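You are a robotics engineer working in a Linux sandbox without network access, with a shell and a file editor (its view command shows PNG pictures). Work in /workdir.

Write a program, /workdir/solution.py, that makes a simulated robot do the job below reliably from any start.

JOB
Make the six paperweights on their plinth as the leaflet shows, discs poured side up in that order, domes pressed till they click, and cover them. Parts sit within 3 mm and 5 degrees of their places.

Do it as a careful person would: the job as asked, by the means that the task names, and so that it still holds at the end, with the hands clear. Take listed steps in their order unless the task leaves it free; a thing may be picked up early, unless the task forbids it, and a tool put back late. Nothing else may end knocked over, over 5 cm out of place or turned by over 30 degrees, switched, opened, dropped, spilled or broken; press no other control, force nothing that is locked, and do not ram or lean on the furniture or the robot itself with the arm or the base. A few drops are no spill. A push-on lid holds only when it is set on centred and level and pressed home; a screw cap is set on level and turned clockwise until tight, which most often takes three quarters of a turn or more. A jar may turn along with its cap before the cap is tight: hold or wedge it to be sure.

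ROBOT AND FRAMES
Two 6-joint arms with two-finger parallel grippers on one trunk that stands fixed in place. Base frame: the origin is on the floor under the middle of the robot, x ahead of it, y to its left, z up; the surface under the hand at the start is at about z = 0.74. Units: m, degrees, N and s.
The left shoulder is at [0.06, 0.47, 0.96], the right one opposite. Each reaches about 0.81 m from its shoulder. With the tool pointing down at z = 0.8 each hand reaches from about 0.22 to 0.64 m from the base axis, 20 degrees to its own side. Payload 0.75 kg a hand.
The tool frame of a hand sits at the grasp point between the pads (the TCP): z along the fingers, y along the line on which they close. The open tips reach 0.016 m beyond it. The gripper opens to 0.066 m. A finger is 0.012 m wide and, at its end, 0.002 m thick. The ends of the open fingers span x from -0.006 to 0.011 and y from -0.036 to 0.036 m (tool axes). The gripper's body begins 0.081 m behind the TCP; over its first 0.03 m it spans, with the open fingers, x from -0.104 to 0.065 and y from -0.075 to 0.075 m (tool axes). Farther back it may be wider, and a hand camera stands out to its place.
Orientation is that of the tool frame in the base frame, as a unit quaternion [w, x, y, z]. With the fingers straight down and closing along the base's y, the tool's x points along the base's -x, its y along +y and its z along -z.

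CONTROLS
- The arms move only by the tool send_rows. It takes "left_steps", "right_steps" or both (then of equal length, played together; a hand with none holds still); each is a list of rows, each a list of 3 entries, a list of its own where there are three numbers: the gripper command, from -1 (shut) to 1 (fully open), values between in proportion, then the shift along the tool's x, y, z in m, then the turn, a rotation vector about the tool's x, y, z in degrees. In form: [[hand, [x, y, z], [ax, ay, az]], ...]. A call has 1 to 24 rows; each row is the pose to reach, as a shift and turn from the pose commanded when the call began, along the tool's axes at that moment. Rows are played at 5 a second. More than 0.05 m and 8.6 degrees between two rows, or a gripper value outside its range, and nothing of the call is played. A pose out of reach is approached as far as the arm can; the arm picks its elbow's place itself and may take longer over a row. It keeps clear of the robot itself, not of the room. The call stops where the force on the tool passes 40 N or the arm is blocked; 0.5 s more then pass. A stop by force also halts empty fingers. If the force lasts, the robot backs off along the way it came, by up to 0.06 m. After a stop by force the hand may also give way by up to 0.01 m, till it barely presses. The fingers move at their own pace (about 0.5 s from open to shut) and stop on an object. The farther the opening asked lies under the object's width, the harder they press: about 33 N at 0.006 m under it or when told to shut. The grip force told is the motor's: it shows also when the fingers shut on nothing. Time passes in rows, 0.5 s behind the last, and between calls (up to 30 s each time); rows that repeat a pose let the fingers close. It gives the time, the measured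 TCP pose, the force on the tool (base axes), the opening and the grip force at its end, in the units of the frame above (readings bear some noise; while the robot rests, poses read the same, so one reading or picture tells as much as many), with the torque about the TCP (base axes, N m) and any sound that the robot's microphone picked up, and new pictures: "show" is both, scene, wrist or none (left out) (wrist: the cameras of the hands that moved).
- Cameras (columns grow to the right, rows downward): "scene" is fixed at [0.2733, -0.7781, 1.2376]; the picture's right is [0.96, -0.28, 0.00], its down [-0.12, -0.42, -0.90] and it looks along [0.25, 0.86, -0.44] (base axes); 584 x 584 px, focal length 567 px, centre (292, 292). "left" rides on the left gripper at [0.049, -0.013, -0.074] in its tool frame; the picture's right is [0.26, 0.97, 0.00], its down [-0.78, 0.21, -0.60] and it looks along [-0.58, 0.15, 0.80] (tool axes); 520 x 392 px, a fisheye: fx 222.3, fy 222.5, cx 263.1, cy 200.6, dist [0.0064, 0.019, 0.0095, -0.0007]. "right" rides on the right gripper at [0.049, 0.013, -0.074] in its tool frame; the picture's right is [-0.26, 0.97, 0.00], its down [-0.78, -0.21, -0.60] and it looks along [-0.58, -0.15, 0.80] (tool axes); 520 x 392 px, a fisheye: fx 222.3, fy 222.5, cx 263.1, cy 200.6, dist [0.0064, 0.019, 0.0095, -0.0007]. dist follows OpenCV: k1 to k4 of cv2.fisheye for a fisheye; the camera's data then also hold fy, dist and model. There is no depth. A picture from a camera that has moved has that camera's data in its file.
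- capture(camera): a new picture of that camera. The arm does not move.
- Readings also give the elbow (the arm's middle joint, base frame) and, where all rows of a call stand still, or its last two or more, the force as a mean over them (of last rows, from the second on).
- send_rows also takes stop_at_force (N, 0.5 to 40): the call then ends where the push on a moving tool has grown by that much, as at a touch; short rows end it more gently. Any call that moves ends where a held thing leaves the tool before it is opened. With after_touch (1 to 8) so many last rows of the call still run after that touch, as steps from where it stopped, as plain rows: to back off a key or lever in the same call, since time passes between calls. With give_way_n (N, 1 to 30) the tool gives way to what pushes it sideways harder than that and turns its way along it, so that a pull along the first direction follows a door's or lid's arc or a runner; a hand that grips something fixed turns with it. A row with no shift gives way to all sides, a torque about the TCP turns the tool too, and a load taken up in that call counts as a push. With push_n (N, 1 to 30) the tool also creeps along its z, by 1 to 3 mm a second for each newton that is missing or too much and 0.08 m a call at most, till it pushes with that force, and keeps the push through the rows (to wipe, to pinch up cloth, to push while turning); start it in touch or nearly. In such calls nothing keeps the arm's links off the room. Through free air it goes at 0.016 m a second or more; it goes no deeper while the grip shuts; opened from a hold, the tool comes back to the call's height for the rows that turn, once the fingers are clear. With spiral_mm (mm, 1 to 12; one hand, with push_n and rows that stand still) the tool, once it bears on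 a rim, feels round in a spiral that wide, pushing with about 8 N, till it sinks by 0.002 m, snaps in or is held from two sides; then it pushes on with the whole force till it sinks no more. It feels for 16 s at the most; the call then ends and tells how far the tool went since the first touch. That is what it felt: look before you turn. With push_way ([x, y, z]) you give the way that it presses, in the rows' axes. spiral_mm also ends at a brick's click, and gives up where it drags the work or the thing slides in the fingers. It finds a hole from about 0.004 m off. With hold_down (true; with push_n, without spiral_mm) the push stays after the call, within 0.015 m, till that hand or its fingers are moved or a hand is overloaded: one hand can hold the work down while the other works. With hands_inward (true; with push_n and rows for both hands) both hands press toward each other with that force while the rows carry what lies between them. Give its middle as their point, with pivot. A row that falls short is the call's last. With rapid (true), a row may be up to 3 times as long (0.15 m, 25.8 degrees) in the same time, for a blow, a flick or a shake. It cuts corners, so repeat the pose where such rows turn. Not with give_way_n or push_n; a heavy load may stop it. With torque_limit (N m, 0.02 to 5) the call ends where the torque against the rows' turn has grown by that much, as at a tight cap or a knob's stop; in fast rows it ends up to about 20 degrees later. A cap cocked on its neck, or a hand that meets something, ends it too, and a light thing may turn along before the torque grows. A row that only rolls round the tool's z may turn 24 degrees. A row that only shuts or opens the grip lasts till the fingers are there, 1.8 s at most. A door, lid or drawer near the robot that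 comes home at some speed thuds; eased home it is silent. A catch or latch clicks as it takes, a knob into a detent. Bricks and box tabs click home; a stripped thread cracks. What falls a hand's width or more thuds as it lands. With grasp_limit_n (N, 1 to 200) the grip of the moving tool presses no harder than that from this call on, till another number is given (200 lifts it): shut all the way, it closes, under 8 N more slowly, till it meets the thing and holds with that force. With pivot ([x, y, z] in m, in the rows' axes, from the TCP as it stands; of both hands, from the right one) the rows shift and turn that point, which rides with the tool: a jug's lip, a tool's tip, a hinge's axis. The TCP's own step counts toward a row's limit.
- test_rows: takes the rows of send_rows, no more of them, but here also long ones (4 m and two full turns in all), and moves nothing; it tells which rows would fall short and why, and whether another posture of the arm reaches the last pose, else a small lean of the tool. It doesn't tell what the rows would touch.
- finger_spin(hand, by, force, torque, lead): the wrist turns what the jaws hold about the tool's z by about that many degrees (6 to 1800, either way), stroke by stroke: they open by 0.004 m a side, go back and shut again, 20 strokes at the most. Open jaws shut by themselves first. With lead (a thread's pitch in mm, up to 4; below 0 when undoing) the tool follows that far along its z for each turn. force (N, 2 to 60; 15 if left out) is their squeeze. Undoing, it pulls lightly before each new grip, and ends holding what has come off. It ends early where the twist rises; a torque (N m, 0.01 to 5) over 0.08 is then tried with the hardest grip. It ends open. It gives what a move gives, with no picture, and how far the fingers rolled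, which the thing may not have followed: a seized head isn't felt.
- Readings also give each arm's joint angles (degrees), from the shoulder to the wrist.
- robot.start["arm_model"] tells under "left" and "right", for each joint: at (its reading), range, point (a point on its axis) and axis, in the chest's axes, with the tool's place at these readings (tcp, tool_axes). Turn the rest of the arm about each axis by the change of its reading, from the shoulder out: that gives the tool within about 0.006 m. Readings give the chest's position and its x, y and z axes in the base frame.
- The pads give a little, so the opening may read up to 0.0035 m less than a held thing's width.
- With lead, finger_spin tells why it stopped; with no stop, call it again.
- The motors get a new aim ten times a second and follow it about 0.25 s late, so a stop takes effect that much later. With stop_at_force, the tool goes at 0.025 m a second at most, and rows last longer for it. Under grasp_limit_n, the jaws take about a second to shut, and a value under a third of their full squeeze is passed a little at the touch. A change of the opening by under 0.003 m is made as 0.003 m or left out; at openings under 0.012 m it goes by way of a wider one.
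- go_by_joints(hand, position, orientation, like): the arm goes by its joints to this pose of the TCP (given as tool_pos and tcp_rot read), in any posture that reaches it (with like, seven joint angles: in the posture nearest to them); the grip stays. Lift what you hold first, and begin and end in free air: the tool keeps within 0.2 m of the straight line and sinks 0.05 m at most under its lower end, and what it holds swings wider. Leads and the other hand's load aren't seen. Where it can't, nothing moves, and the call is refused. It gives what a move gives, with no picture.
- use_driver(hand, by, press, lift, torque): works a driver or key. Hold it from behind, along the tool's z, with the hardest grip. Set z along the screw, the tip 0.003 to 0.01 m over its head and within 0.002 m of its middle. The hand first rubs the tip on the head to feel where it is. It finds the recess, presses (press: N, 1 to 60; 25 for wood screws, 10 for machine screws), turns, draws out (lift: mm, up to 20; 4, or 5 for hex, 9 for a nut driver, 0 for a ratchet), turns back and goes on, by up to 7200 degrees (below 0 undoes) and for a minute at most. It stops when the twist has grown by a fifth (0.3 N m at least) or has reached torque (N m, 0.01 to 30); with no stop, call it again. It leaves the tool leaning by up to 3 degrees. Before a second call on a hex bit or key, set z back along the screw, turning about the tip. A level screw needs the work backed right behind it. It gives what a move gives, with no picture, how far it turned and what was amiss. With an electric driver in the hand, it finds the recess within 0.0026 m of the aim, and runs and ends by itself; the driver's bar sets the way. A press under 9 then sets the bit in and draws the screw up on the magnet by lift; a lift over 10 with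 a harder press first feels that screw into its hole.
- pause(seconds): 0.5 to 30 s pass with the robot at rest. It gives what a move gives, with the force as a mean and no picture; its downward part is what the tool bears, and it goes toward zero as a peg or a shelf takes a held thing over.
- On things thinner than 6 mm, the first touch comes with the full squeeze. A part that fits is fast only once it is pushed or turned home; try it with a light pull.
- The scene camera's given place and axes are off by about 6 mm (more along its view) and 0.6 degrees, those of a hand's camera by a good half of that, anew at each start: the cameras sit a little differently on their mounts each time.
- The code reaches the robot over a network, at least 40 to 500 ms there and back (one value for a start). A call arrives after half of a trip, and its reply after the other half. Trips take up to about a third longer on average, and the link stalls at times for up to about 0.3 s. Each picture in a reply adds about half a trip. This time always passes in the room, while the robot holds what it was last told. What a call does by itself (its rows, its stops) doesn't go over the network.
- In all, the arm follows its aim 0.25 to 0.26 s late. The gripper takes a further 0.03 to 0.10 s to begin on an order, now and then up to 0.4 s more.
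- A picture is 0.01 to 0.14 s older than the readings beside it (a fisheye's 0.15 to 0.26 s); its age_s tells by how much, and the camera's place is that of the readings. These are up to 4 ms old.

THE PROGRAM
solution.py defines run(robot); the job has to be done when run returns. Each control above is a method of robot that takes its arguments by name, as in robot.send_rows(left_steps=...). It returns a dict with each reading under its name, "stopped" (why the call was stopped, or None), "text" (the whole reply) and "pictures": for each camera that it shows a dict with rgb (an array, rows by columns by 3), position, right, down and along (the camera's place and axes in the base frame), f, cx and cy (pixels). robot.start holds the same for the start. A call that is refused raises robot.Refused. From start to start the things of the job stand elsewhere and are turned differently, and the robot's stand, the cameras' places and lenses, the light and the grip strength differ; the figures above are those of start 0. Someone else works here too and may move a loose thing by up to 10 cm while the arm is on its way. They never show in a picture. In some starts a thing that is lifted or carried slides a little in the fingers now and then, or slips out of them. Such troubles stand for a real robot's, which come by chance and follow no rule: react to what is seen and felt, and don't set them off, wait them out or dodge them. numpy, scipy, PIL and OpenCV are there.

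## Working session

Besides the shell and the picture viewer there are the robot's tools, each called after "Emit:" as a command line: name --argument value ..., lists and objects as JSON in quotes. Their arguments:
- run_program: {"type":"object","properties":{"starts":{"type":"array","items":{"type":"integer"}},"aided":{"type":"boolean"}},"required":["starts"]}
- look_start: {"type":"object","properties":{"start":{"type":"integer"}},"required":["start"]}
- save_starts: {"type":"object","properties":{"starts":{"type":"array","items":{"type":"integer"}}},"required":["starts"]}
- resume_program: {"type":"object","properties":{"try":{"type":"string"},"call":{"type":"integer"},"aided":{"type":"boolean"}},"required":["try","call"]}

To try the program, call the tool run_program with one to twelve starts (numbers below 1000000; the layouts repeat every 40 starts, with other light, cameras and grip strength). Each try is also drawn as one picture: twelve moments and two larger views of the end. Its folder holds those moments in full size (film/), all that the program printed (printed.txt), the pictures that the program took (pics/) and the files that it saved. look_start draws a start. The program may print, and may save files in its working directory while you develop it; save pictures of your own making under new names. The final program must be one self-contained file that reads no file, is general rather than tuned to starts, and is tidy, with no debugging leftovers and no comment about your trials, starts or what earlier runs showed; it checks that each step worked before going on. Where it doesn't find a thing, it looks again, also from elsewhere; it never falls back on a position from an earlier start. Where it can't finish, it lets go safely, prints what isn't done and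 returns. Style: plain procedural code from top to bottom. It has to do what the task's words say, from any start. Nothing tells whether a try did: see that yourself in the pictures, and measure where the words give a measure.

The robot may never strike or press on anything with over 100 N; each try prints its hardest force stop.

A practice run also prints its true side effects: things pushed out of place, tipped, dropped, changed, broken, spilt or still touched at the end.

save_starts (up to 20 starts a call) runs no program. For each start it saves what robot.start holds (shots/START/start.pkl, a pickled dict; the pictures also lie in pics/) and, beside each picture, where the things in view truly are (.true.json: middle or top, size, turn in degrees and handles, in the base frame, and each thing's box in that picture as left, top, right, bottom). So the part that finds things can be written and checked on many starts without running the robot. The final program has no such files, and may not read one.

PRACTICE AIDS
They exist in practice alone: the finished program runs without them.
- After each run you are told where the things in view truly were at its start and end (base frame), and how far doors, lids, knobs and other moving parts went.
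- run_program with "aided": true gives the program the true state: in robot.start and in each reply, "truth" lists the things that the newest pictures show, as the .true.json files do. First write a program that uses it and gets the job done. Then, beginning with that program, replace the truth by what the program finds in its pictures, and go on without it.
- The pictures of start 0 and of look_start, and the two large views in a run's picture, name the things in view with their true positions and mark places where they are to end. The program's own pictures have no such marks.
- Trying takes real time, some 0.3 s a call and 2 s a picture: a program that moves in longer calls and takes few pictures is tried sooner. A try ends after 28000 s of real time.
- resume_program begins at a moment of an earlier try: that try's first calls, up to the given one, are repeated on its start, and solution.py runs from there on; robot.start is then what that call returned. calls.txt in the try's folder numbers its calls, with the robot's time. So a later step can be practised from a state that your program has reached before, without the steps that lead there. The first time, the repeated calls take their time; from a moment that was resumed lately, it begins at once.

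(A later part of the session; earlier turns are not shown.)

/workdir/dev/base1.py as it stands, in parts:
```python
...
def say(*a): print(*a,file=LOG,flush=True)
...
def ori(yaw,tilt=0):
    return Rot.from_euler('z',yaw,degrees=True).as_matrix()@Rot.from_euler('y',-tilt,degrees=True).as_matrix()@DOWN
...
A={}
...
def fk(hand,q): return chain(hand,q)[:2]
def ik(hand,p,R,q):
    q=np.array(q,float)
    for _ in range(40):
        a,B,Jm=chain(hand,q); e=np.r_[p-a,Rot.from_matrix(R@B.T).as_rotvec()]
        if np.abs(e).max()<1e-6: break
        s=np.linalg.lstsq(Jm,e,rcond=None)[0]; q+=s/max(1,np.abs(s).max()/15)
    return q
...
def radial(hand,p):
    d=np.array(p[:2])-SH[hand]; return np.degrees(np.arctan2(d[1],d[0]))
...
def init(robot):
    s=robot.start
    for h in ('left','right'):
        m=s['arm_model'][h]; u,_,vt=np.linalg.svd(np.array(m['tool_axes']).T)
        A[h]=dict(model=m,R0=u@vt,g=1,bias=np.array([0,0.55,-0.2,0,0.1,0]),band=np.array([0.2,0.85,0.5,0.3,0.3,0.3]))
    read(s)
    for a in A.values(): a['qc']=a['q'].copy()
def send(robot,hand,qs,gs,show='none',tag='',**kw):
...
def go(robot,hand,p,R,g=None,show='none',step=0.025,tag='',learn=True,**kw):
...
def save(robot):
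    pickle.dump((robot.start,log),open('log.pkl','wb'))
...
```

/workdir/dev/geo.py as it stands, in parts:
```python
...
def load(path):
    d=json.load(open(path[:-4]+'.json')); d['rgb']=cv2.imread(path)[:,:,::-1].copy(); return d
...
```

View /workdir/v/a.png

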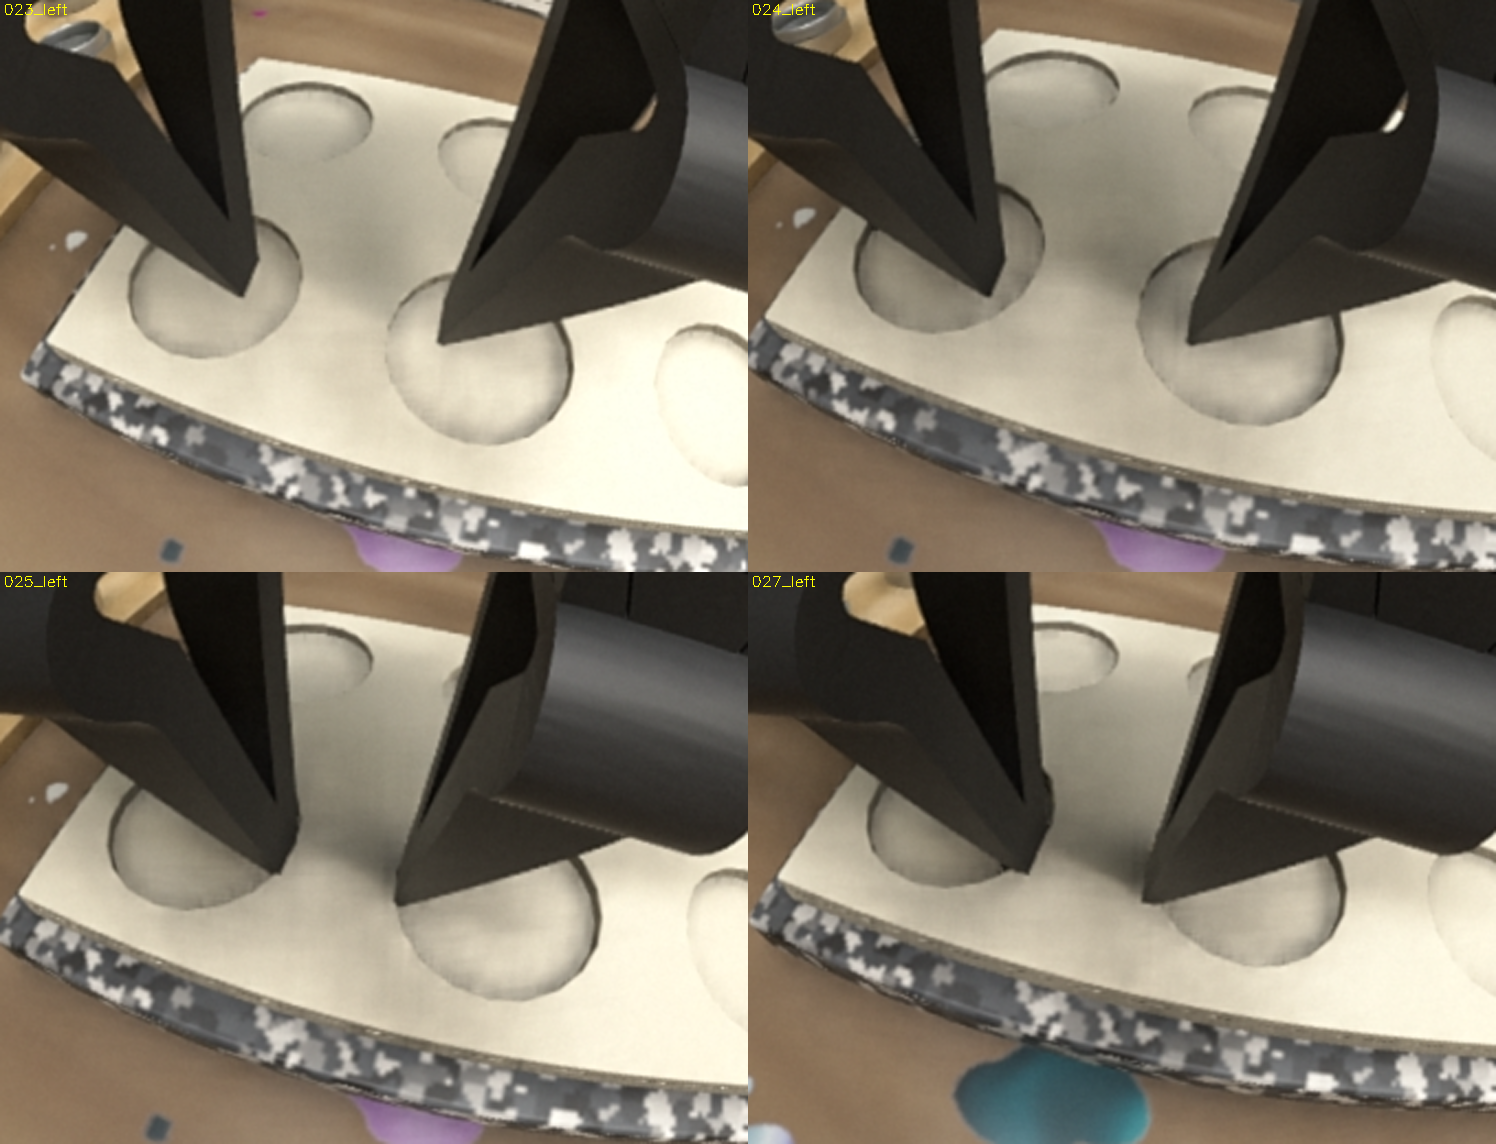

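```bash
cd /workdir; cat > dev/exp9.py <<'E'
def run(robot):
    init(robot); rng=np.random.default_rng(1)
    for hand in ('left','right'):
        a=A[hand]; p0=np.array([0.32,0.03 if hand=='left' else -0.03,0.83]); R=ori(radial(hand,p0))
        home=(a['p'].copy(),a['R'].copy())
        go(robot,hand,p0+[0,0,0.05],R); go(robot,hand,p0,R)
        lagP=a['bias']-a['band']; lagM=a['bias']+a['band']
        for k in range(7):
            p=p0+rng.normal(0,0.0015,3); qd=ik(hand,p,R,a['q']); errs=[]
            for it in range(5):
                q=a['q'].copy(); d=qd-q; qc=a['qc'].copy()
                need=abs(d)>[0.03,0.04,0.06,0.1,0.1,0.3]
                new=np.where(d>0,np.maximum(qd-lagP,qc+d),np.minimum(qd-lagM,qc+d)); qc=np.where(need,new,qc)
                send(robot,hand,[qc]*2,[1]*2); m=a['q']-q; lag=a['q']-qc
                lagP=np.where((m>0.05)&(d>0)&need,lag,np.minimum(lagP,lag)); lagM=np.where((m<-0.05)&(d<0)&need,lag,np.maximum(lagM,lag))
                e=(R*[-1,1,-1]).T@(a['p']-p)*1000; errs.append(np.linalg.norm(e[:2]))
                say('A',hand,k,it,'want',d,'got',m,'lag',lag,'err',e)
            say('SA',hand,np.array(errs))
        bias=a['bias'].copy(); band=a['band']
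        for k in range(6):
            p=p0+rng.normal(0,0.0015,3); qd=ik(hand,p,R,a['q']); errs=[]
            for it in range(2):
                qc=qd-bias; n=12; sg=np.array([1,1,-1,1,1,1])
                rep=1 if k<3 else 2
                qs=[qc+sg*(-1)**i*(band*1.3+0.25)*(1-0.6*i/n)*(1.5 if rep==1 else 1) for i in range(n-1) for _ in range(rep)]+[qc]*2
                send(robot,hand,qs,[1]*len(qs)); bias=a['q']-qc
                e=(R*[-1,1,-1]).T@(a['p']-p)*1000; errs.append(np.linalg.norm(e[:2]))
                say('B',hand,k,it,'bias',bias,'err',e)
            say('SB',hand,np.array(errs))
        go(robot,hand,p0+[0,0,0.05],R); go(robot,hand,*home)
    save(robot)
E
cat dev/base1.py dev/exp9.py > solution.py
```

```text
(no output)
```

Emit:
run_program --starts '[9]'

```text
start 9: the program ran to its end; ended at 191 s after 102 calls; force stops 0; side effects: none; picture: runs/009_start9/film.png
truly, at the start (base frame, m): slate plinth middle [0.526, 0.084, 0.752], turned 153.0 degrees; metal setting middle [0.43, 0.322, 0.758], turned 104.0 degrees; teal poured disc middle [0.439, -0.269, 0.759], turned -92.0 degrees; metal setting middle [0.419, 0.253, 0.758], turned 125.0 degrees; orange poured disc middle [0.497, -0.271, 0.759], turned -92.0 degrees; metal setting middle [0.525, 0.324, 0.758], turned -90.0 degrees; purple poured disc middle [0.444, -0.145, 0.759], turned -92.0 degrees; metal setting middle [0.525, 0.252, 0.758], turned -90.0 degrees; yellow poured disc middle [0.499, -0.209, 0.759], turned -92.0 degrees; metal setting middle [0.597, 0.324, 0.758], turned -90.0 degrees; blue poured disc middle [0.502, -0.147, 0.759], turned -92.0 degrees; metal setting middle [0.618, 0.244, 0.758], turned -55.0 degrees; pink poured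 disc middle [0.441, -0.207, 0.759], turned -92.0 degrees; clear cover middle [0.624, -0.215, 0.784], turned -92.0 degrees; glass dome middle [0.453, 0.468, 0.76], turned -90.0 degrees; glass dome middle [0.43, 0.402, 0.76], turned -65.0 degrees
truly, at the end (base frame, m): slate plinth middle [0.526, 0.084, 0.752], turned 153.0 degrees; metal setting middle [0.43, 0.322, 0.758], turned 104.0 degrees; teal poured disc middle [0.439, -0.269, 0.759], turned -92.0 degrees; metal setting middle [0.419, 0.253, 0.758], turned 125.0 degrees; orange poured disc middle [0.497, -0.271, 0.759], turned -92.0 degrees; metal setting middle [0.525, 0.324, 0.758], turned -90.0 degrees; purple poured disc middle [0.444, -0.145, 0.759], turned -92.0 degrees; metal setting middle [0.525, 0.252, 0.758], turned -90.0 degrees; yellow poured disc middle [0.499, -0.209, 0.759], turned -92.0 degrees; metal setting middle [0.597, 0.324, 0.758], turned -90.0 degrees; blue poured disc middle [0.502, -0.147, 0.759], turned -92.0 degrees; metal setting middle [0.618, 0.244, 0.758], turned -55.0 degrees; pink poured disc middle [0.441, -0.207, 0.759], turned -92.0 degrees; clear cover middle [0.624, -0.215, 0.784], turned -92.0 degrees; glass dome middle [0.453, 0.468, 0.76], turned -90.0 degrees; glass dome middle [0.43, 0.402, 0.76], turned -65.0 degrees
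```

```bash
cd /workdir; d=$(ls -d runs/* | tail -1); echo $d; grep '^S' $d/log.txt; grep '^A left [2-4]' $d/log.txt; grep '^B left' $d/log.txt
```

```text
runs/009_start9
SA left [0.95 1.07 0.28 1.56 0.63]
SA left [1.99 2.35 0.52 1.3  0.86]
SA left [1.12 1.01 2.26 0.47 1.72]
SA left [0.45 0.75 0.86 0.57 0.91]
SA left [0.9  0.93 0.98 1.87 2.83]
SA left [5.39 2.48 1.53 0.5  1.57]
SA left [2.09 1.52 1.85 0.74 4.34]
SB left [0.73 0.98]
SB left [0.43 1.27]
SB left [1.74 0.85]
SB left [1.64 2.13]
SB left [1.57 1.86]
SB left [2.88 0.41]
SA right [1.93 2.39 1.89 2.41 2.55]
SA right [0.62 1.38 1.9  1.57 1.45]
SA right [1.24 1.25 2.16 1.86 1.4 ]
SA right [0.66 0.57 0.93 1.67 2.44]
SA right [0.91 0.41 0.61 1.18 1.04]
SA right [0.69 0.65 0.12 0.41 0.59]
SA right [1.79 0.98 1.02 0.82 0.88]
SB right [2.34 1.23]
SB right [0.59 1.92]
SB right [2.79 4.28]
SB right [1.   1.35]
SB right [1.43 2.21]
SB right [2.84 2.31]
A left 2 0 want [-0.15  0.18 -0.34 -0.06  0.06 -0.37] got [-0.2   0.18 -0.34  0.03 -0.25 -0.79] lag [ 0.22 -0.16 -0.07 -0.03  0.37  0.2 ] err [ 1.11  0.16 -0.05]
A left 2 1 want [ 0.05 -0.01  0.   -0.09  0.32  0.42] got [ 0.01  0.16 -0.28  0.01  0.37  0.26] lag [-0.21  0.   -0.34 -0.02  0.2  -0.48] err [ 1.01 -0.01 -0.15]
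A left 2 2 want [ 0.04 -0.17  0.28 -0.11 -0.06  0.15] got [ 0.03 -0.24  0.62 -0.14  0.09  0.24] lag [-0.22  1.42 -0.49  0.1   0.29 -0.24] err [-2.25  0.18 -0.95]
A left 2 3 want [ 0.01  0.07 -0.34  0.03 -0.15 -0.09] got [-0.01 -0.06  0.06  0.08 -0.57  0.05] lag [-0.23 -0.29  0.33  0.17  0.19 -0.18] err [-0.47  0.05 -0.75]
A left 2 4 want [ 0.02  0.13 -0.4  -0.05  0.42 -0.15] got [ 0.08  0.25 -0.68 -0.06  0.33  0.11] lag [-0.15 -0.16  0.05  0.11  0.1  -0.07] err [ 1.65 -0.5   0.25]
A left 3 0 want [-0.13  0.11 -0.21  0.02  0.36 -0.33] got [-0.11  0.02 -0.04  0.    0.02 -0.21] lag [ 0.25 -0.25  0.22  0.11 -0.24  0.32] err [ 0.41 -0.17 -0.02]
A left 3 1 want [-0.03  0.09 -0.17  0.02  0.34 -0.12] got [-0.01  0.23 -0.55 -0.25  0.85  0.08] lag [ 0.24 -0.12 -0.16 -0.14  0.27  0.4 ] err [0.03 0.75 0.58]
A left 3 2 want [-0.01 -0.14  0.38  0.26 -0.51 -0.2 ] got [-0.11 -0.06  0.03  0.33 -0.14 -0.4 ] lag [ 0.12  1.49 -0.84 -0.07  0.64  0.  ] err [0.47 0.72 0.98]
A left 3 3 want [ 0.1  -0.07  0.34 -0.06 -0.37  0.2 ] got [ 0.06 -0.03  0.31  0.06 -0.18  0.2 ] lag [-0.27  1.54 -0.87 -0.01  0.83  0.2 ] err [-0.57 -0.06 -0.22]
A left 3 4 want [ 0.04 -0.04  0.03 -0.12 -0.19  0.  ] got [ 0.18 -0.17  0.35 -0.25 -0.57  0.03] lag [-0.13  1.41 -0.53  0.05  0.45  0.23] err [-0.13 -0.9  -0.32]
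A left 4 0 want [ 0.02  0.16 -0.04  0.12  0.08  0.14] got [-0.01  0.07 -0.07  0.11 -0.06 -0.06] lag [-0.14 -0.21 -0.59 -0.09  0.39  0.17] err [0.84 0.32 0.92]
A left 4 1 want [0.03 0.09 0.02 0.02 0.14 0.19] got [ 0.04 -0.06  0.53 -0.05 -0.31  0.06] lag [-0.12 -0.36 -0.06 -0.14 -0.19  0.23] err [-0.93  0.09 -1.08]
A left 4 2 want [-0.01  0.15 -0.5   0.06  0.46  0.13] got [ 0.01  0.01  0.03 -0.   -0.04  0.01] lag [-0.11 -0.5   0.47 -0.14 -0.68  0.24] err [-0.98  0.   -1.28]
A left 4 3 want [-0.02  0.14 -0.53  0.06  0.49  0.12] got [-0.04  0.2  -0.38  0.2   0.73 -0.12] lag [-0.15 -0.44  0.62  0.07 -0.44  0.12] err [-1.85 -0.29 -1.28]
A left 4 4 want [ 0.02 -0.06 -0.16 -0.14 -0.24  0.24] got [ 0.09  0.01 -0.69 -0.28 -0.23  0.05] lag [-0.06  1.48  0.09 -0.08  0.46  0.17] err [ 2.81 -0.26  1.92]
B left 0 0 bias [ 0.05  0.66 -0.28  0.02  0.33 -0.03] err [-0.57 -0.46 -0.61]
B left 0 1 bias [-0.06  0.63 -0.37  0.02  0.45  0.05] err [0.16 0.97 0.69]
B left 1 0 bias [-0.07  0.33 -0.29  0.17  0.46 -0.09] err [ 0.2  -0.39  2.36]
B left 1 1 bias [0.   0.48 0.07 0.12 0.11 0.09] err [-1.16 -0.52 -3.04]
B left 2 0 bias [-0.01  0.26 -0.28  0.05  0.31  0.3 ] err [1.71 0.3  3.57]
B left 2 1 bias [ 0.01  0.86 -0.75  0.06  0.43  0.14] err [ 0.83 -0.22 -3.13]
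B left 3 0 bias [ 0.12  0.68 -0.44  0.12  0.41  0.15] err [-1.21 -1.12  0.17]
B left 3 1 bias [-0.06  0.44  0.1  -0.   -0.09  0.01] err [-0.76  1.99 -0.43]
B left 4 0 bias [ 0.09  0.88 -0.21  0.08  0.13  0.22] err [-0.03 -1.57 -2.49]
B left 4 1 bias [0.1  0.3  0.33 0.08 0.18 0.06] err [-1.86 -0.14  2.61]
B left 5 0 bias [ 0.08  0.67 -0.47  0.23  0.39 -0.19] err [ 2.86 -0.33  0.55]
B left 5 1 bias [ 0.1   0.85 -0.61  0.08  0.56  0.23] err [-0.23  0.34 -0.95]
```

```bash
cd /workdir; cat > dev/an4.py <<'E'
import pickle,numpy as np,sys
import os; os.chdir('/tmp')
sys.path.insert(0,'/workdir/dev')
from base1 import *
st,log=pickle.load(open('/workdir/runs/009_start9/log.pkl','rb'))
class R: start=st
init(R)
print(log[12]['text'])
for r in log[12:26]:
    h=r['hand']; j=np.array(r[h+'_joint angles'])[J]
    print(j,'ik-j',r['q']-j,'j-qc',j-r['qc'],'fk(j)-p',(fk(h,j)[0]-r[h+'_tool_pos'])*1e3)
E
python3 dev/an4.py
```

```text
clock: 15.4
left_tool_pos: [0.3199, 0.03, 0.8305]
left_tcp_rot: [0.002, 0.498, 0.867, -0.002]
left_contact_force: [-7.0, 11.0, 3.0]
left_wrist_torque: [0.32, 0.08, -0.02]
left_opening: 0.0659
left_gripper_force: 0.0
left_joint angles: [59.4, 39.4, 0.0, 74.9, 0.1, 65.4, -0.4]
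left_elbow: [0.1799, 0.2658, 1.154]
right_tool_pos: [0.3264, -0.1335, 1.0216]
right_tcp_rot: [-0.005, -0.003, 1.0, -0.006]
right_contact_force: [-0.4, -1.9, -1.2]
right_wrist_torque: [0.09, -0.15, 0.0]
right_opening: 0.0659
right_gripper_force: 0.1
right_joint angles: [51.6, 14.5, 0.0, 78.1, 0.0, 88.3, 51.3]
right_elbow: [0.1428, -0.366, 1.2349]
left joints allow a turn about the tool's z of: [170.0, -170.0]
chest position: [-0.0002, 0.0, 0.9599]
chest axes: [[1.0, 0.0, 0.0], [0.0, 1.0, 0.0], [0.0, 0.0, 1.0]]
[59.4 39.4 74.9  0.1 65.4 -0.4] ik-j [-0.    0.07 -0.04 -0.01  0.   -0.03] j-qc [ 0.23 -0.22 -0.03 -0.03  0.36  0.23] fk(j)-p [-0.06  0.02  0.42]
[59.4 39.6 74.7  0.1 65.7 -0.2] ik-j [ 0.01  0.03 -0.11  0.01  0.07  0.04] j-qc [-0.22 -0.02 -0.23 -0.03  0.12 -0.52] fk(j)-p [-0.05  0.34 -0.31]
[59.5 39.4 75.2 -0.1 65.8  0.2] ik-j [-0.06 -0.01  0.    0.07  0.07 -0.12] j-qc [-0.16  1.43 -0.5   0.03  0.22 -0.12] fk(j)-p [-0.15 -0.35 -0.11]
[59.5 39.3 75.3  0.  65.4  0.2] ik-j [-0.07  0.03 -0.04  0.05 -0.11 -0.07] j-qc [-0.16 -0.32  0.36  0.13  0.3  -0.12] fk(j)-p [-0.68  0.18  0.1 ]
[59.5 39.5 74.7  0.  65.5  0.2] ik-j [ 0.01  0.08 -0.11 -0.02  0.12  0.04] j-qc [-0.16 -0.24  0.16  0.13 -0.02 -0.12] fk(j)-p [0.03 0.05 0.18]
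[59.4 39.6 74.6  0.  65.6  0.1] ik-j [ 0.    0.   -0.05 -0.02  0.04 -0.07] j-qc [ 0.25 -0.26  0.27  0.13 -0.28  0.38] fk(j)-p [-0.11  0.11 -0.23]
[59.4 39.8 74.  -0.2 66.5  0.1] ik-j [-0.01  0.03 -0.   -0.06 -0.01  0.02] j-qc [ 0.25 -0.15 -0.16 -0.07  0.28  0.38] fk(j)-p [-0.27 -0.17  0.25]
[59.3 39.7 74.   0.1 66.3 -0.3] ik-j [-0.03  0.07  0.03 -0.04  0.05  0.02] j-qc [ 0.15  1.43 -0.87 -0.04  0.59 -0.02] fk(j)-p [-0.06 -0.6   0.74]
[59.4 39.7 74.4  0.1 66.1 -0.1] ik-j [-0.06  0.04 -0.06  0.02  0.07  0.01] j-qc [-0.21  1.5  -0.81 -0.04  0.76  0.18] fk(j)-p [-0.41 -0.22  0.03]
[59.5 39.6 74.6 -0.1 65.7 -0.1] ik-j [ 0.02 -0.04  0.09 -0.02 -0.1   0.04] j-qc [-0.15  1.44 -0.61  0.07  0.55  0.18] fk(j)-p [0.12 0.02 0.07]
[59.5 39.6 74.6  0.  65.5 -0.1] ik-j [ 0.01  0.03  0.02 -0.02  0.04 -0.01] j-qc [-0.15 -0.24 -0.61 -0.07  0.35  0.18] fk(j)-p [ 0.2  -0.24  0.37]
[59.5 39.6 75.1  0.  65.3 -0.1] ik-j [ 0.05 -0.03  0.05 -0.06 -0.08  0.05] j-qc [-0.18 -0.33 -0.11 -0.07 -0.11  0.18] fk(j)-p [ 0.22  0.19 -0.02]
[59.5 39.6 75.1  0.  65.2 -0.1] ik-j [ 0.06 -0.02  0.07 -0.06 -0.01  0.06] j-qc [-0.18 -0.48  0.39 -0.07 -0.67  0.18] fk(j)-p [ 0.5  -0.11  0.18]
[59.5 39.8 74.8  0.1 66.  -0.2] ik-j [ 0.03 -0.02 -0.    0.04 -0.08  0.04] j-qc [-0.18 -0.42  0.62  0.03 -0.36  0.08] fk(j)-p [ 0.14  0.47 -0.16]
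```

```bash
cd /workdir; cat > dev/exp9.py <<'E'
def run(robot):
    init(robot)
    hand='left'; a=A[hand]; p0=np.array([0.32,0.03,0.83]); R=ori(radial(hand,p0))
    go(robot,hand,p0+[0,0,0.05],R); go(robot,hand,p0,R)
    F=R*[-1,1,-1]; pc,Rc=fk(hand,a['qc'])
    for d,n in (([0,0,0],4),([.6,0,0],22),([0,0,0],3),([-.6,0,0],34),([0,0,-.6],22),([0,0,0],2)):
        for k in range(n):
            pc=pc+F@d*1e-3; qc=ik(hand,pc,Rc,a['qc']); q=a['q']
            r=send(robot,hand,[qc],[1]); j=np.array(r[hand+'_joint angles'])[J]
            say('R %.1f'%r['clock'],'cmd',np.round(F.T@(pc-p0)*1e3,1)[[0,2]],'at',np.round(F.T@(a['p']-p0)*1e3,1)[[0,2]],'q',j[[1,2,4]],'lag',(j-qc)[[1,2,4]])
    save(robot)
E
cat dev/base1.py dev/exp9.py > solution.py
```

```text
(no output)
```

Emit:
run_program --starts '[9]'

```text
start 9: the program ran to its end; ended at 73 s after 89 calls; force stops 0; side effects: none; picture: runs/010_start9/film.png
truly, at the start (base frame, m): slate plinth middle [0.526, 0.084, 0.752], turned 153.0 degrees; metal setting middle [0.43, 0.322, 0.758], turned 104.0 degrees; teal poured disc middle [0.439, -0.269, 0.759], turned -92.0 degrees; metal setting middle [0.419, 0.253, 0.758], turned 125.0 degrees; orange poured disc middle [0.497, -0.271, 0.759], turned -92.0 degrees; metal setting middle [0.525, 0.324, 0.758], turned -90.0 degrees; purple poured disc middle [0.444, -0.145, 0.759], turned -92.0 degrees; metal setting middle [0.525, 0.252, 0.758], turned -90.0 degrees; yellow poured disc middle [0.499, -0.209, 0.759], turned -92.0 degrees; metal setting middle [0.597, 0.324, 0.758], turned -90.0 degrees; blue poured disc middle [0.502, -0.147, 0.759], turned -92.0 degrees; metal setting middle [0.618, 0.244, 0.758], turned -55.0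 degrees; pink poured disc middle [0.441, -0.207, 0.759], turned -92.0 degrees; clear cover middle [0.624, -0.215, 0.784], turned -92.0 degrees; glass dome middle [0.453, 0.468, 0.76], turned -90.0 degrees; glass dome middle [0.43, 0.402, 0.76], turned -65.0 degrees
truly, at the end (base frame, m): slate plinth middle [0.526, 0.084, 0.752], turned 153.0 degrees; metal setting middle [0.43, 0.322, 0.758], turned 104.0 degrees; teal poured disc middle [0.439, -0.269, 0.759], turned -92.0 degrees; metal setting middle [0.419, 0.253, 0.758], turned 125.0 degrees; orange poured disc middle [0.497, -0.271, 0.759], turned -92.0 degrees; metal setting middle [0.525, 0.324, 0.758], turned -90.0 degrees; purple poured disc middle [0.444, -0.145, 0.759], turned -92.0 degrees; metal setting middle [0.525, 0.252, 0.758], turned -90.0 degrees; yellow poured disc middle [0.499, -0.209, 0.759], turned -92.0 degrees; metal setting middle [0.597, 0.324, 0.758], turned -90.0 degrees; blue poured disc middle [0.502, -0.147, 0.759], turned -92.0 degrees; metal setting middle [0.618, 0.244, 0.758], turned -55.0 degrees; pink poured disc middle [0.441, -0.207, 0.759], turned -92.0 degrees; clear cover middle [0.624, -0.215, 0.784], turned -92.0 degrees; glass dome middle [0.43, 0.402, 0.76], turned -65.0 degrees; glass dome middle [0.525, 0.468, 0.76], turned -90.0 degrees
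```

```bash
cd /workdir; d=$(ls -d runs/* | tail -1); echo $d; grep '^R' $d/log.txt | tr -d '[]' | awk '{print $4,$5,"|",$7,$8,"|",$10,$11,$12,"|",$14,$15,$16}'
```

```text
runs/010_start9
-3.3 -6. | -0. -2.1 | 40.1 74.3 66. | 0.07 -0.88 0.56
-3.3 -6. | -0.2 -2.3 | 40.1 74.3 66. | 0.07 -0.88 0.56
-3.3 -6. | -0.4 -2.3 | 40.1 74.3 66. | 0.07 -0.88 0.56
-3.3 -6. | -0.6 -2.5 | 40.1 74.3 66. | 0.07 -0.88 0.56
-2.7 -6. | -0.7 -2.7 | 40.1 74.3 66. | -0.04 -0.67 0.47
-2.1 -6. | -0.8 -4.1 | 40.2 74.3 66. | -0.05 -0.46 0.37
-1.5 -6. | -0.7 -4.3 | 40.3 74.3 66. | -0.07 -0.24 0.26
-0.9 -6. | -0.4 -4.3 | 40.3 74.2 66. | -0.18 -0.13 0.16
-0.3 -6. | 0.2 -4.2 | 40.4 74. 66.2 | -0.2 -0.11 0.26
0.3 -6. | 0.4 -4.1 | 40.5 73.9 66.2 | -0.21 0.01 0.16
0.9 -6. | 1.3 -4.3 | 40.8 73.4 66.5 | -0.03 -0.28 0.36
1.5 -6. | 1.4 -4.2 | 40.8 73.4 66.5 | -0.14 -0.06 0.26
2.1 -6. | 2.5 -3.8 | 40.9 73.1 66.6 | -0.16 -0.14 0.26
2.7 -6. | 2.6 -3.8 | 41. 73. 66.6 | -0.17 -0.02 0.15
3.3 -6. | 3.1 -4.3 | 41.1 72.9 66.7 | -0.19 0.1 0.15
3.9 -6. | 3.7 -4.3 | 41.2 72.6 66.8 | -0.21 0.02 0.15
4.5 -6. | 4.6 -4.2 | 41.4 72.2 67. | -0.12 -0.16 0.24
5.1 -6. | 4.9 -3.7 | 41.4 72.1 67.1 | -0.24 -0.04 0.24
5.7 -6. | 5.1 -3.7 | 41.4 72.1 67.1 | -0.36 0.18 0.13
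6.3 -6. | 5.8 -4.3 | 41.7 71.7 67.2 | -0.18 0.01 0.13
6.9 -6. | 6.9 -3.7 | 41.8 71.4 67.4 | -0.2 -0.07 0.22
7.5 -6. | 6.9 -4.1 | 41.9 71.3 67.5 | -0.22 0.06 0.22
8.1 -6. | 8.1 -4.6 | 42.1 71. 67.5 | -0.14 -0.02 0.11
8.7 -6. | 8.4 -4.8 | 42.1 70.9 67.5 | -0.26 0.11 0.
9.3 -6. | 8.4 -4.8 | 42.2 70.9 67.5 | -0.28 0.34 -0.1
9.9 -6. | 9.9 -4.8 | 42.4 70.5 67.7 | -0.2 0.16 -0.01
9.9 -6. | 10.1 -4.8 | 42.4 70.4 67.7 | -0.2 0.06 -0.01
9.9 -6. | 10.1 -4.8 | 42.4 70.4 67.7 | -0.2 0.06 -0.01
9.9 -6. | 10.2 -4.8 | 42.4 70.4 67.7 | -0.2 0.06 -0.01
9.3 -6. | 10.3 -4.8 | 42.4 70.4 67.8 | -0.08 -0.16 0.2
8.7 -6. | 10.2 -4.9 | 42.5 70.4 67.8 | 0.14 -0.39 0.3
8.1 -6. | 10.1 -5. | 42.5 70.4 67.8 | 0.26 -0.62 0.41
7.5 -6. | 8.3 -6.4 | 42.5 70.7 67.8 | 0.38 -0.54 0.52
6.9 -6. | 8.1 -6.5 | 42.5 70.7 67.7 | 0.5 -0.77 0.52
6.3 -6. | 6.6 -8.1 | 42.5 71. 67.7 | 0.62 -0.69 0.63
5.7 -6. | 5.6 -9.4 | 42.5 71.3 67.5 | 0.74 -0.62 0.53
5.1 -6. | 4.2 -10.9 | 42.4 71.7 67.4 | 0.76 -0.44 0.54
4.5 -6. | 4.2 -10.9 | 42.4 71.7 67.4 | 0.88 -0.66 0.64
3.9 -6. | 3. -12. | 42.4 71.9 67.3 | 0.99 -0.68 0.65
3.3 -6. | 1.5 -13.3 | 42.4 72.3 67.2 | 1.11 -0.5 0.65
2.7 -6. | 1.3 -13.6 | 42.4 72.4 67.1 | 1.23 -0.62 0.65
2.1 -6. | 1.3 -13.5 | 42.4 72.4 67.1 | 1.34 -0.84 0.76
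1.5 -6. | -0.3 -15.2 | 42.3 72.8 66.9 | 1.36 -0.66 0.66
0.9 -6. | -0.4 -15. | 42.3 72.8 66.9 | 1.47 -0.88 0.76
0.3 -6. | -1.6 -16.3 | 42.3 73.1 66.7 | 1.59 -0.79 0.66
-0.3 -6. | -2.3 -16.2 | 42.1 73.5 66.6 | 1.5 -0.61 0.66
-0.9 -6. | -2.3 -16.1 | 42.1 73.5 66.6 | 1.62 -0.83 0.76
-1.5 -6. | -3.2 -16.4 | 41.9 73.8 66.3 | 1.53 -0.74 0.56
-2.1 -6. | -3.2 -16.3 | 41.9 73.9 66.3 | 1.65 -0.86 0.67
-2.7 -6. | -4.1 -16.1 | 41.7 74.2 66.1 | 1.56 -0.77 0.57
-3.3 -6. | -5. -16.6 | 41.5 74.5 66. | 1.47 -0.68 0.56
-3.9 -6. | -5.7 -16.2 | 41.4 74.8 65.8 | 1.49 -0.6 0.46
-4.5 -6. | -5.8 -16.1 | 41.3 74.9 65.8 | 1.5 -0.71 0.56
-5.1 -6. | -6.8 -15.9 | 41.2 75.2 65.7 | 1.51 -0.62 0.56
-5.7 -6. | -6.8 -15.8 | 41.1 75.2 65.7 | 1.52 -0.83 0.66
-6.3 -6. | -7.9 -16.6 | 41. 75.6 65.4 | 1.54 -0.64 0.46
-6.9 -6. | -8. -16.4 | 40.9 75.6 65.4 | 1.55 -0.85 0.56
-7.5 -6. | -8.8 -16. | 40.8 75.9 65.3 | 1.56 -0.76 0.55
-8.1 -6. | -9.9 -16. | 40.6 76.2 65.2 | 1.47 -0.66 0.55
-8.7 -6. | -10.5 -16.2 | 40.5 76.5 65. | 1.48 -0.57 0.45
-9.3 -6. | -11.1 -15.7 | 40.3 76.7 65. | 1.39 -0.58 0.54
-9.9 -6. | -11.5 -15.3 | 40.2 76.8 65. | 1.4 -0.69 0.64
-10.5 -6. | -11.5 -15.2 | 40.2 76.8 65. | 1.51 -0.89 0.74
-10.5 -6.6 | -11.2 -15.1 | 40.2 76.8 64.9 | 1.46 -0.92 0.72
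-10.5 -7.2 | -11.8 -15.7 | 40.2 77. 64.8 | 1.4 -0.74 0.7
-10.5 -7.8 | -11.8 -15.6 | 40.2 77. 64.8 | 1.35 -0.77 0.78
-10.5 -8.4 | -11.3 -15.6 | 40.1 77. 64.6 | 1.19 -0.79 0.66
-10.5 -9. | -11.5 -15.5 | 40.1 77. 64.6 | 1.14 -0.82 0.74
-10.5 -9.6 | -11.3 -15.4 | 40.1 77.1 64.6 | 1.08 -0.74 0.82
-10.5 -10.2 | -11. -15.8 | 40.1 77.2 64.3 | 1.03 -0.67 0.6
-10.5 -10.8 | -11.1 -15.8 | 40.1 77.2 64.3 | 0.97 -0.69 0.68
-10.5 -11.4 | -12.3 -17.2 | 40.1 77.5 64.1 | 0.92 -0.42 0.56
-10.5 -12. | -11.7 -17.1 | 40. 77.5 63.9 | 0.76 -0.44 0.43
-10.5 -12.6 | -11.7 -17.1 | 40. 77.6 63.9 | 0.7 -0.36 0.51
-10.5 -13.2 | -11.7 -17.1 | 40. 77.6 63.8 | 0.65 -0.39 0.49
-10.5 -13.8 | -11.7 -17.1 | 40. 77.6 63.8 | 0.59 -0.41 0.57
-10.5 -14.4 | -11.4 -17.1 | 40. 77.6 63.8 | 0.54 -0.43 0.65
-10.5 -15. | -11. -17.2 | 40. 77.6 63.6 | 0.48 -0.45 0.53
-10.5 -15.6 | -11.4 -17.6 | 40. 77.7 63.6 | 0.42 -0.38 0.61
-10.5 -16.2 | -11.3 -17.6 | 40. 77.7 63.6 | 0.37 -0.4 0.69
-10.5 -16.8 | -11. -17.4 | 40. 77.8 63.4 | 0.31 -0.32 0.57
-10.5 -17.4 | -11.1 -17.4 | 40. 77.8 63.4 | 0.25 -0.34 0.65
-10.5 -18. | -11. -17.5 | 40. 77.8 63.3 | 0.19 -0.36 0.62
-10.5 -18.6 | -10.9 -17.5 | 40. 77.8 63.3 | 0.14 -0.38 0.7
-10.5 -19.2 | -10.3 -17.8 | 40. 77.8 63.1 | 0.08 -0.4 0.58
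-10.5 -19.2 | -10.4 -17.9 | 40. 77.8 63.1 | 0.08 -0.4 0.58
-10.5 -19.2 | -10.4 -18. | 40. 77.8 63.1 | 0.08 -0.4 0.58
```

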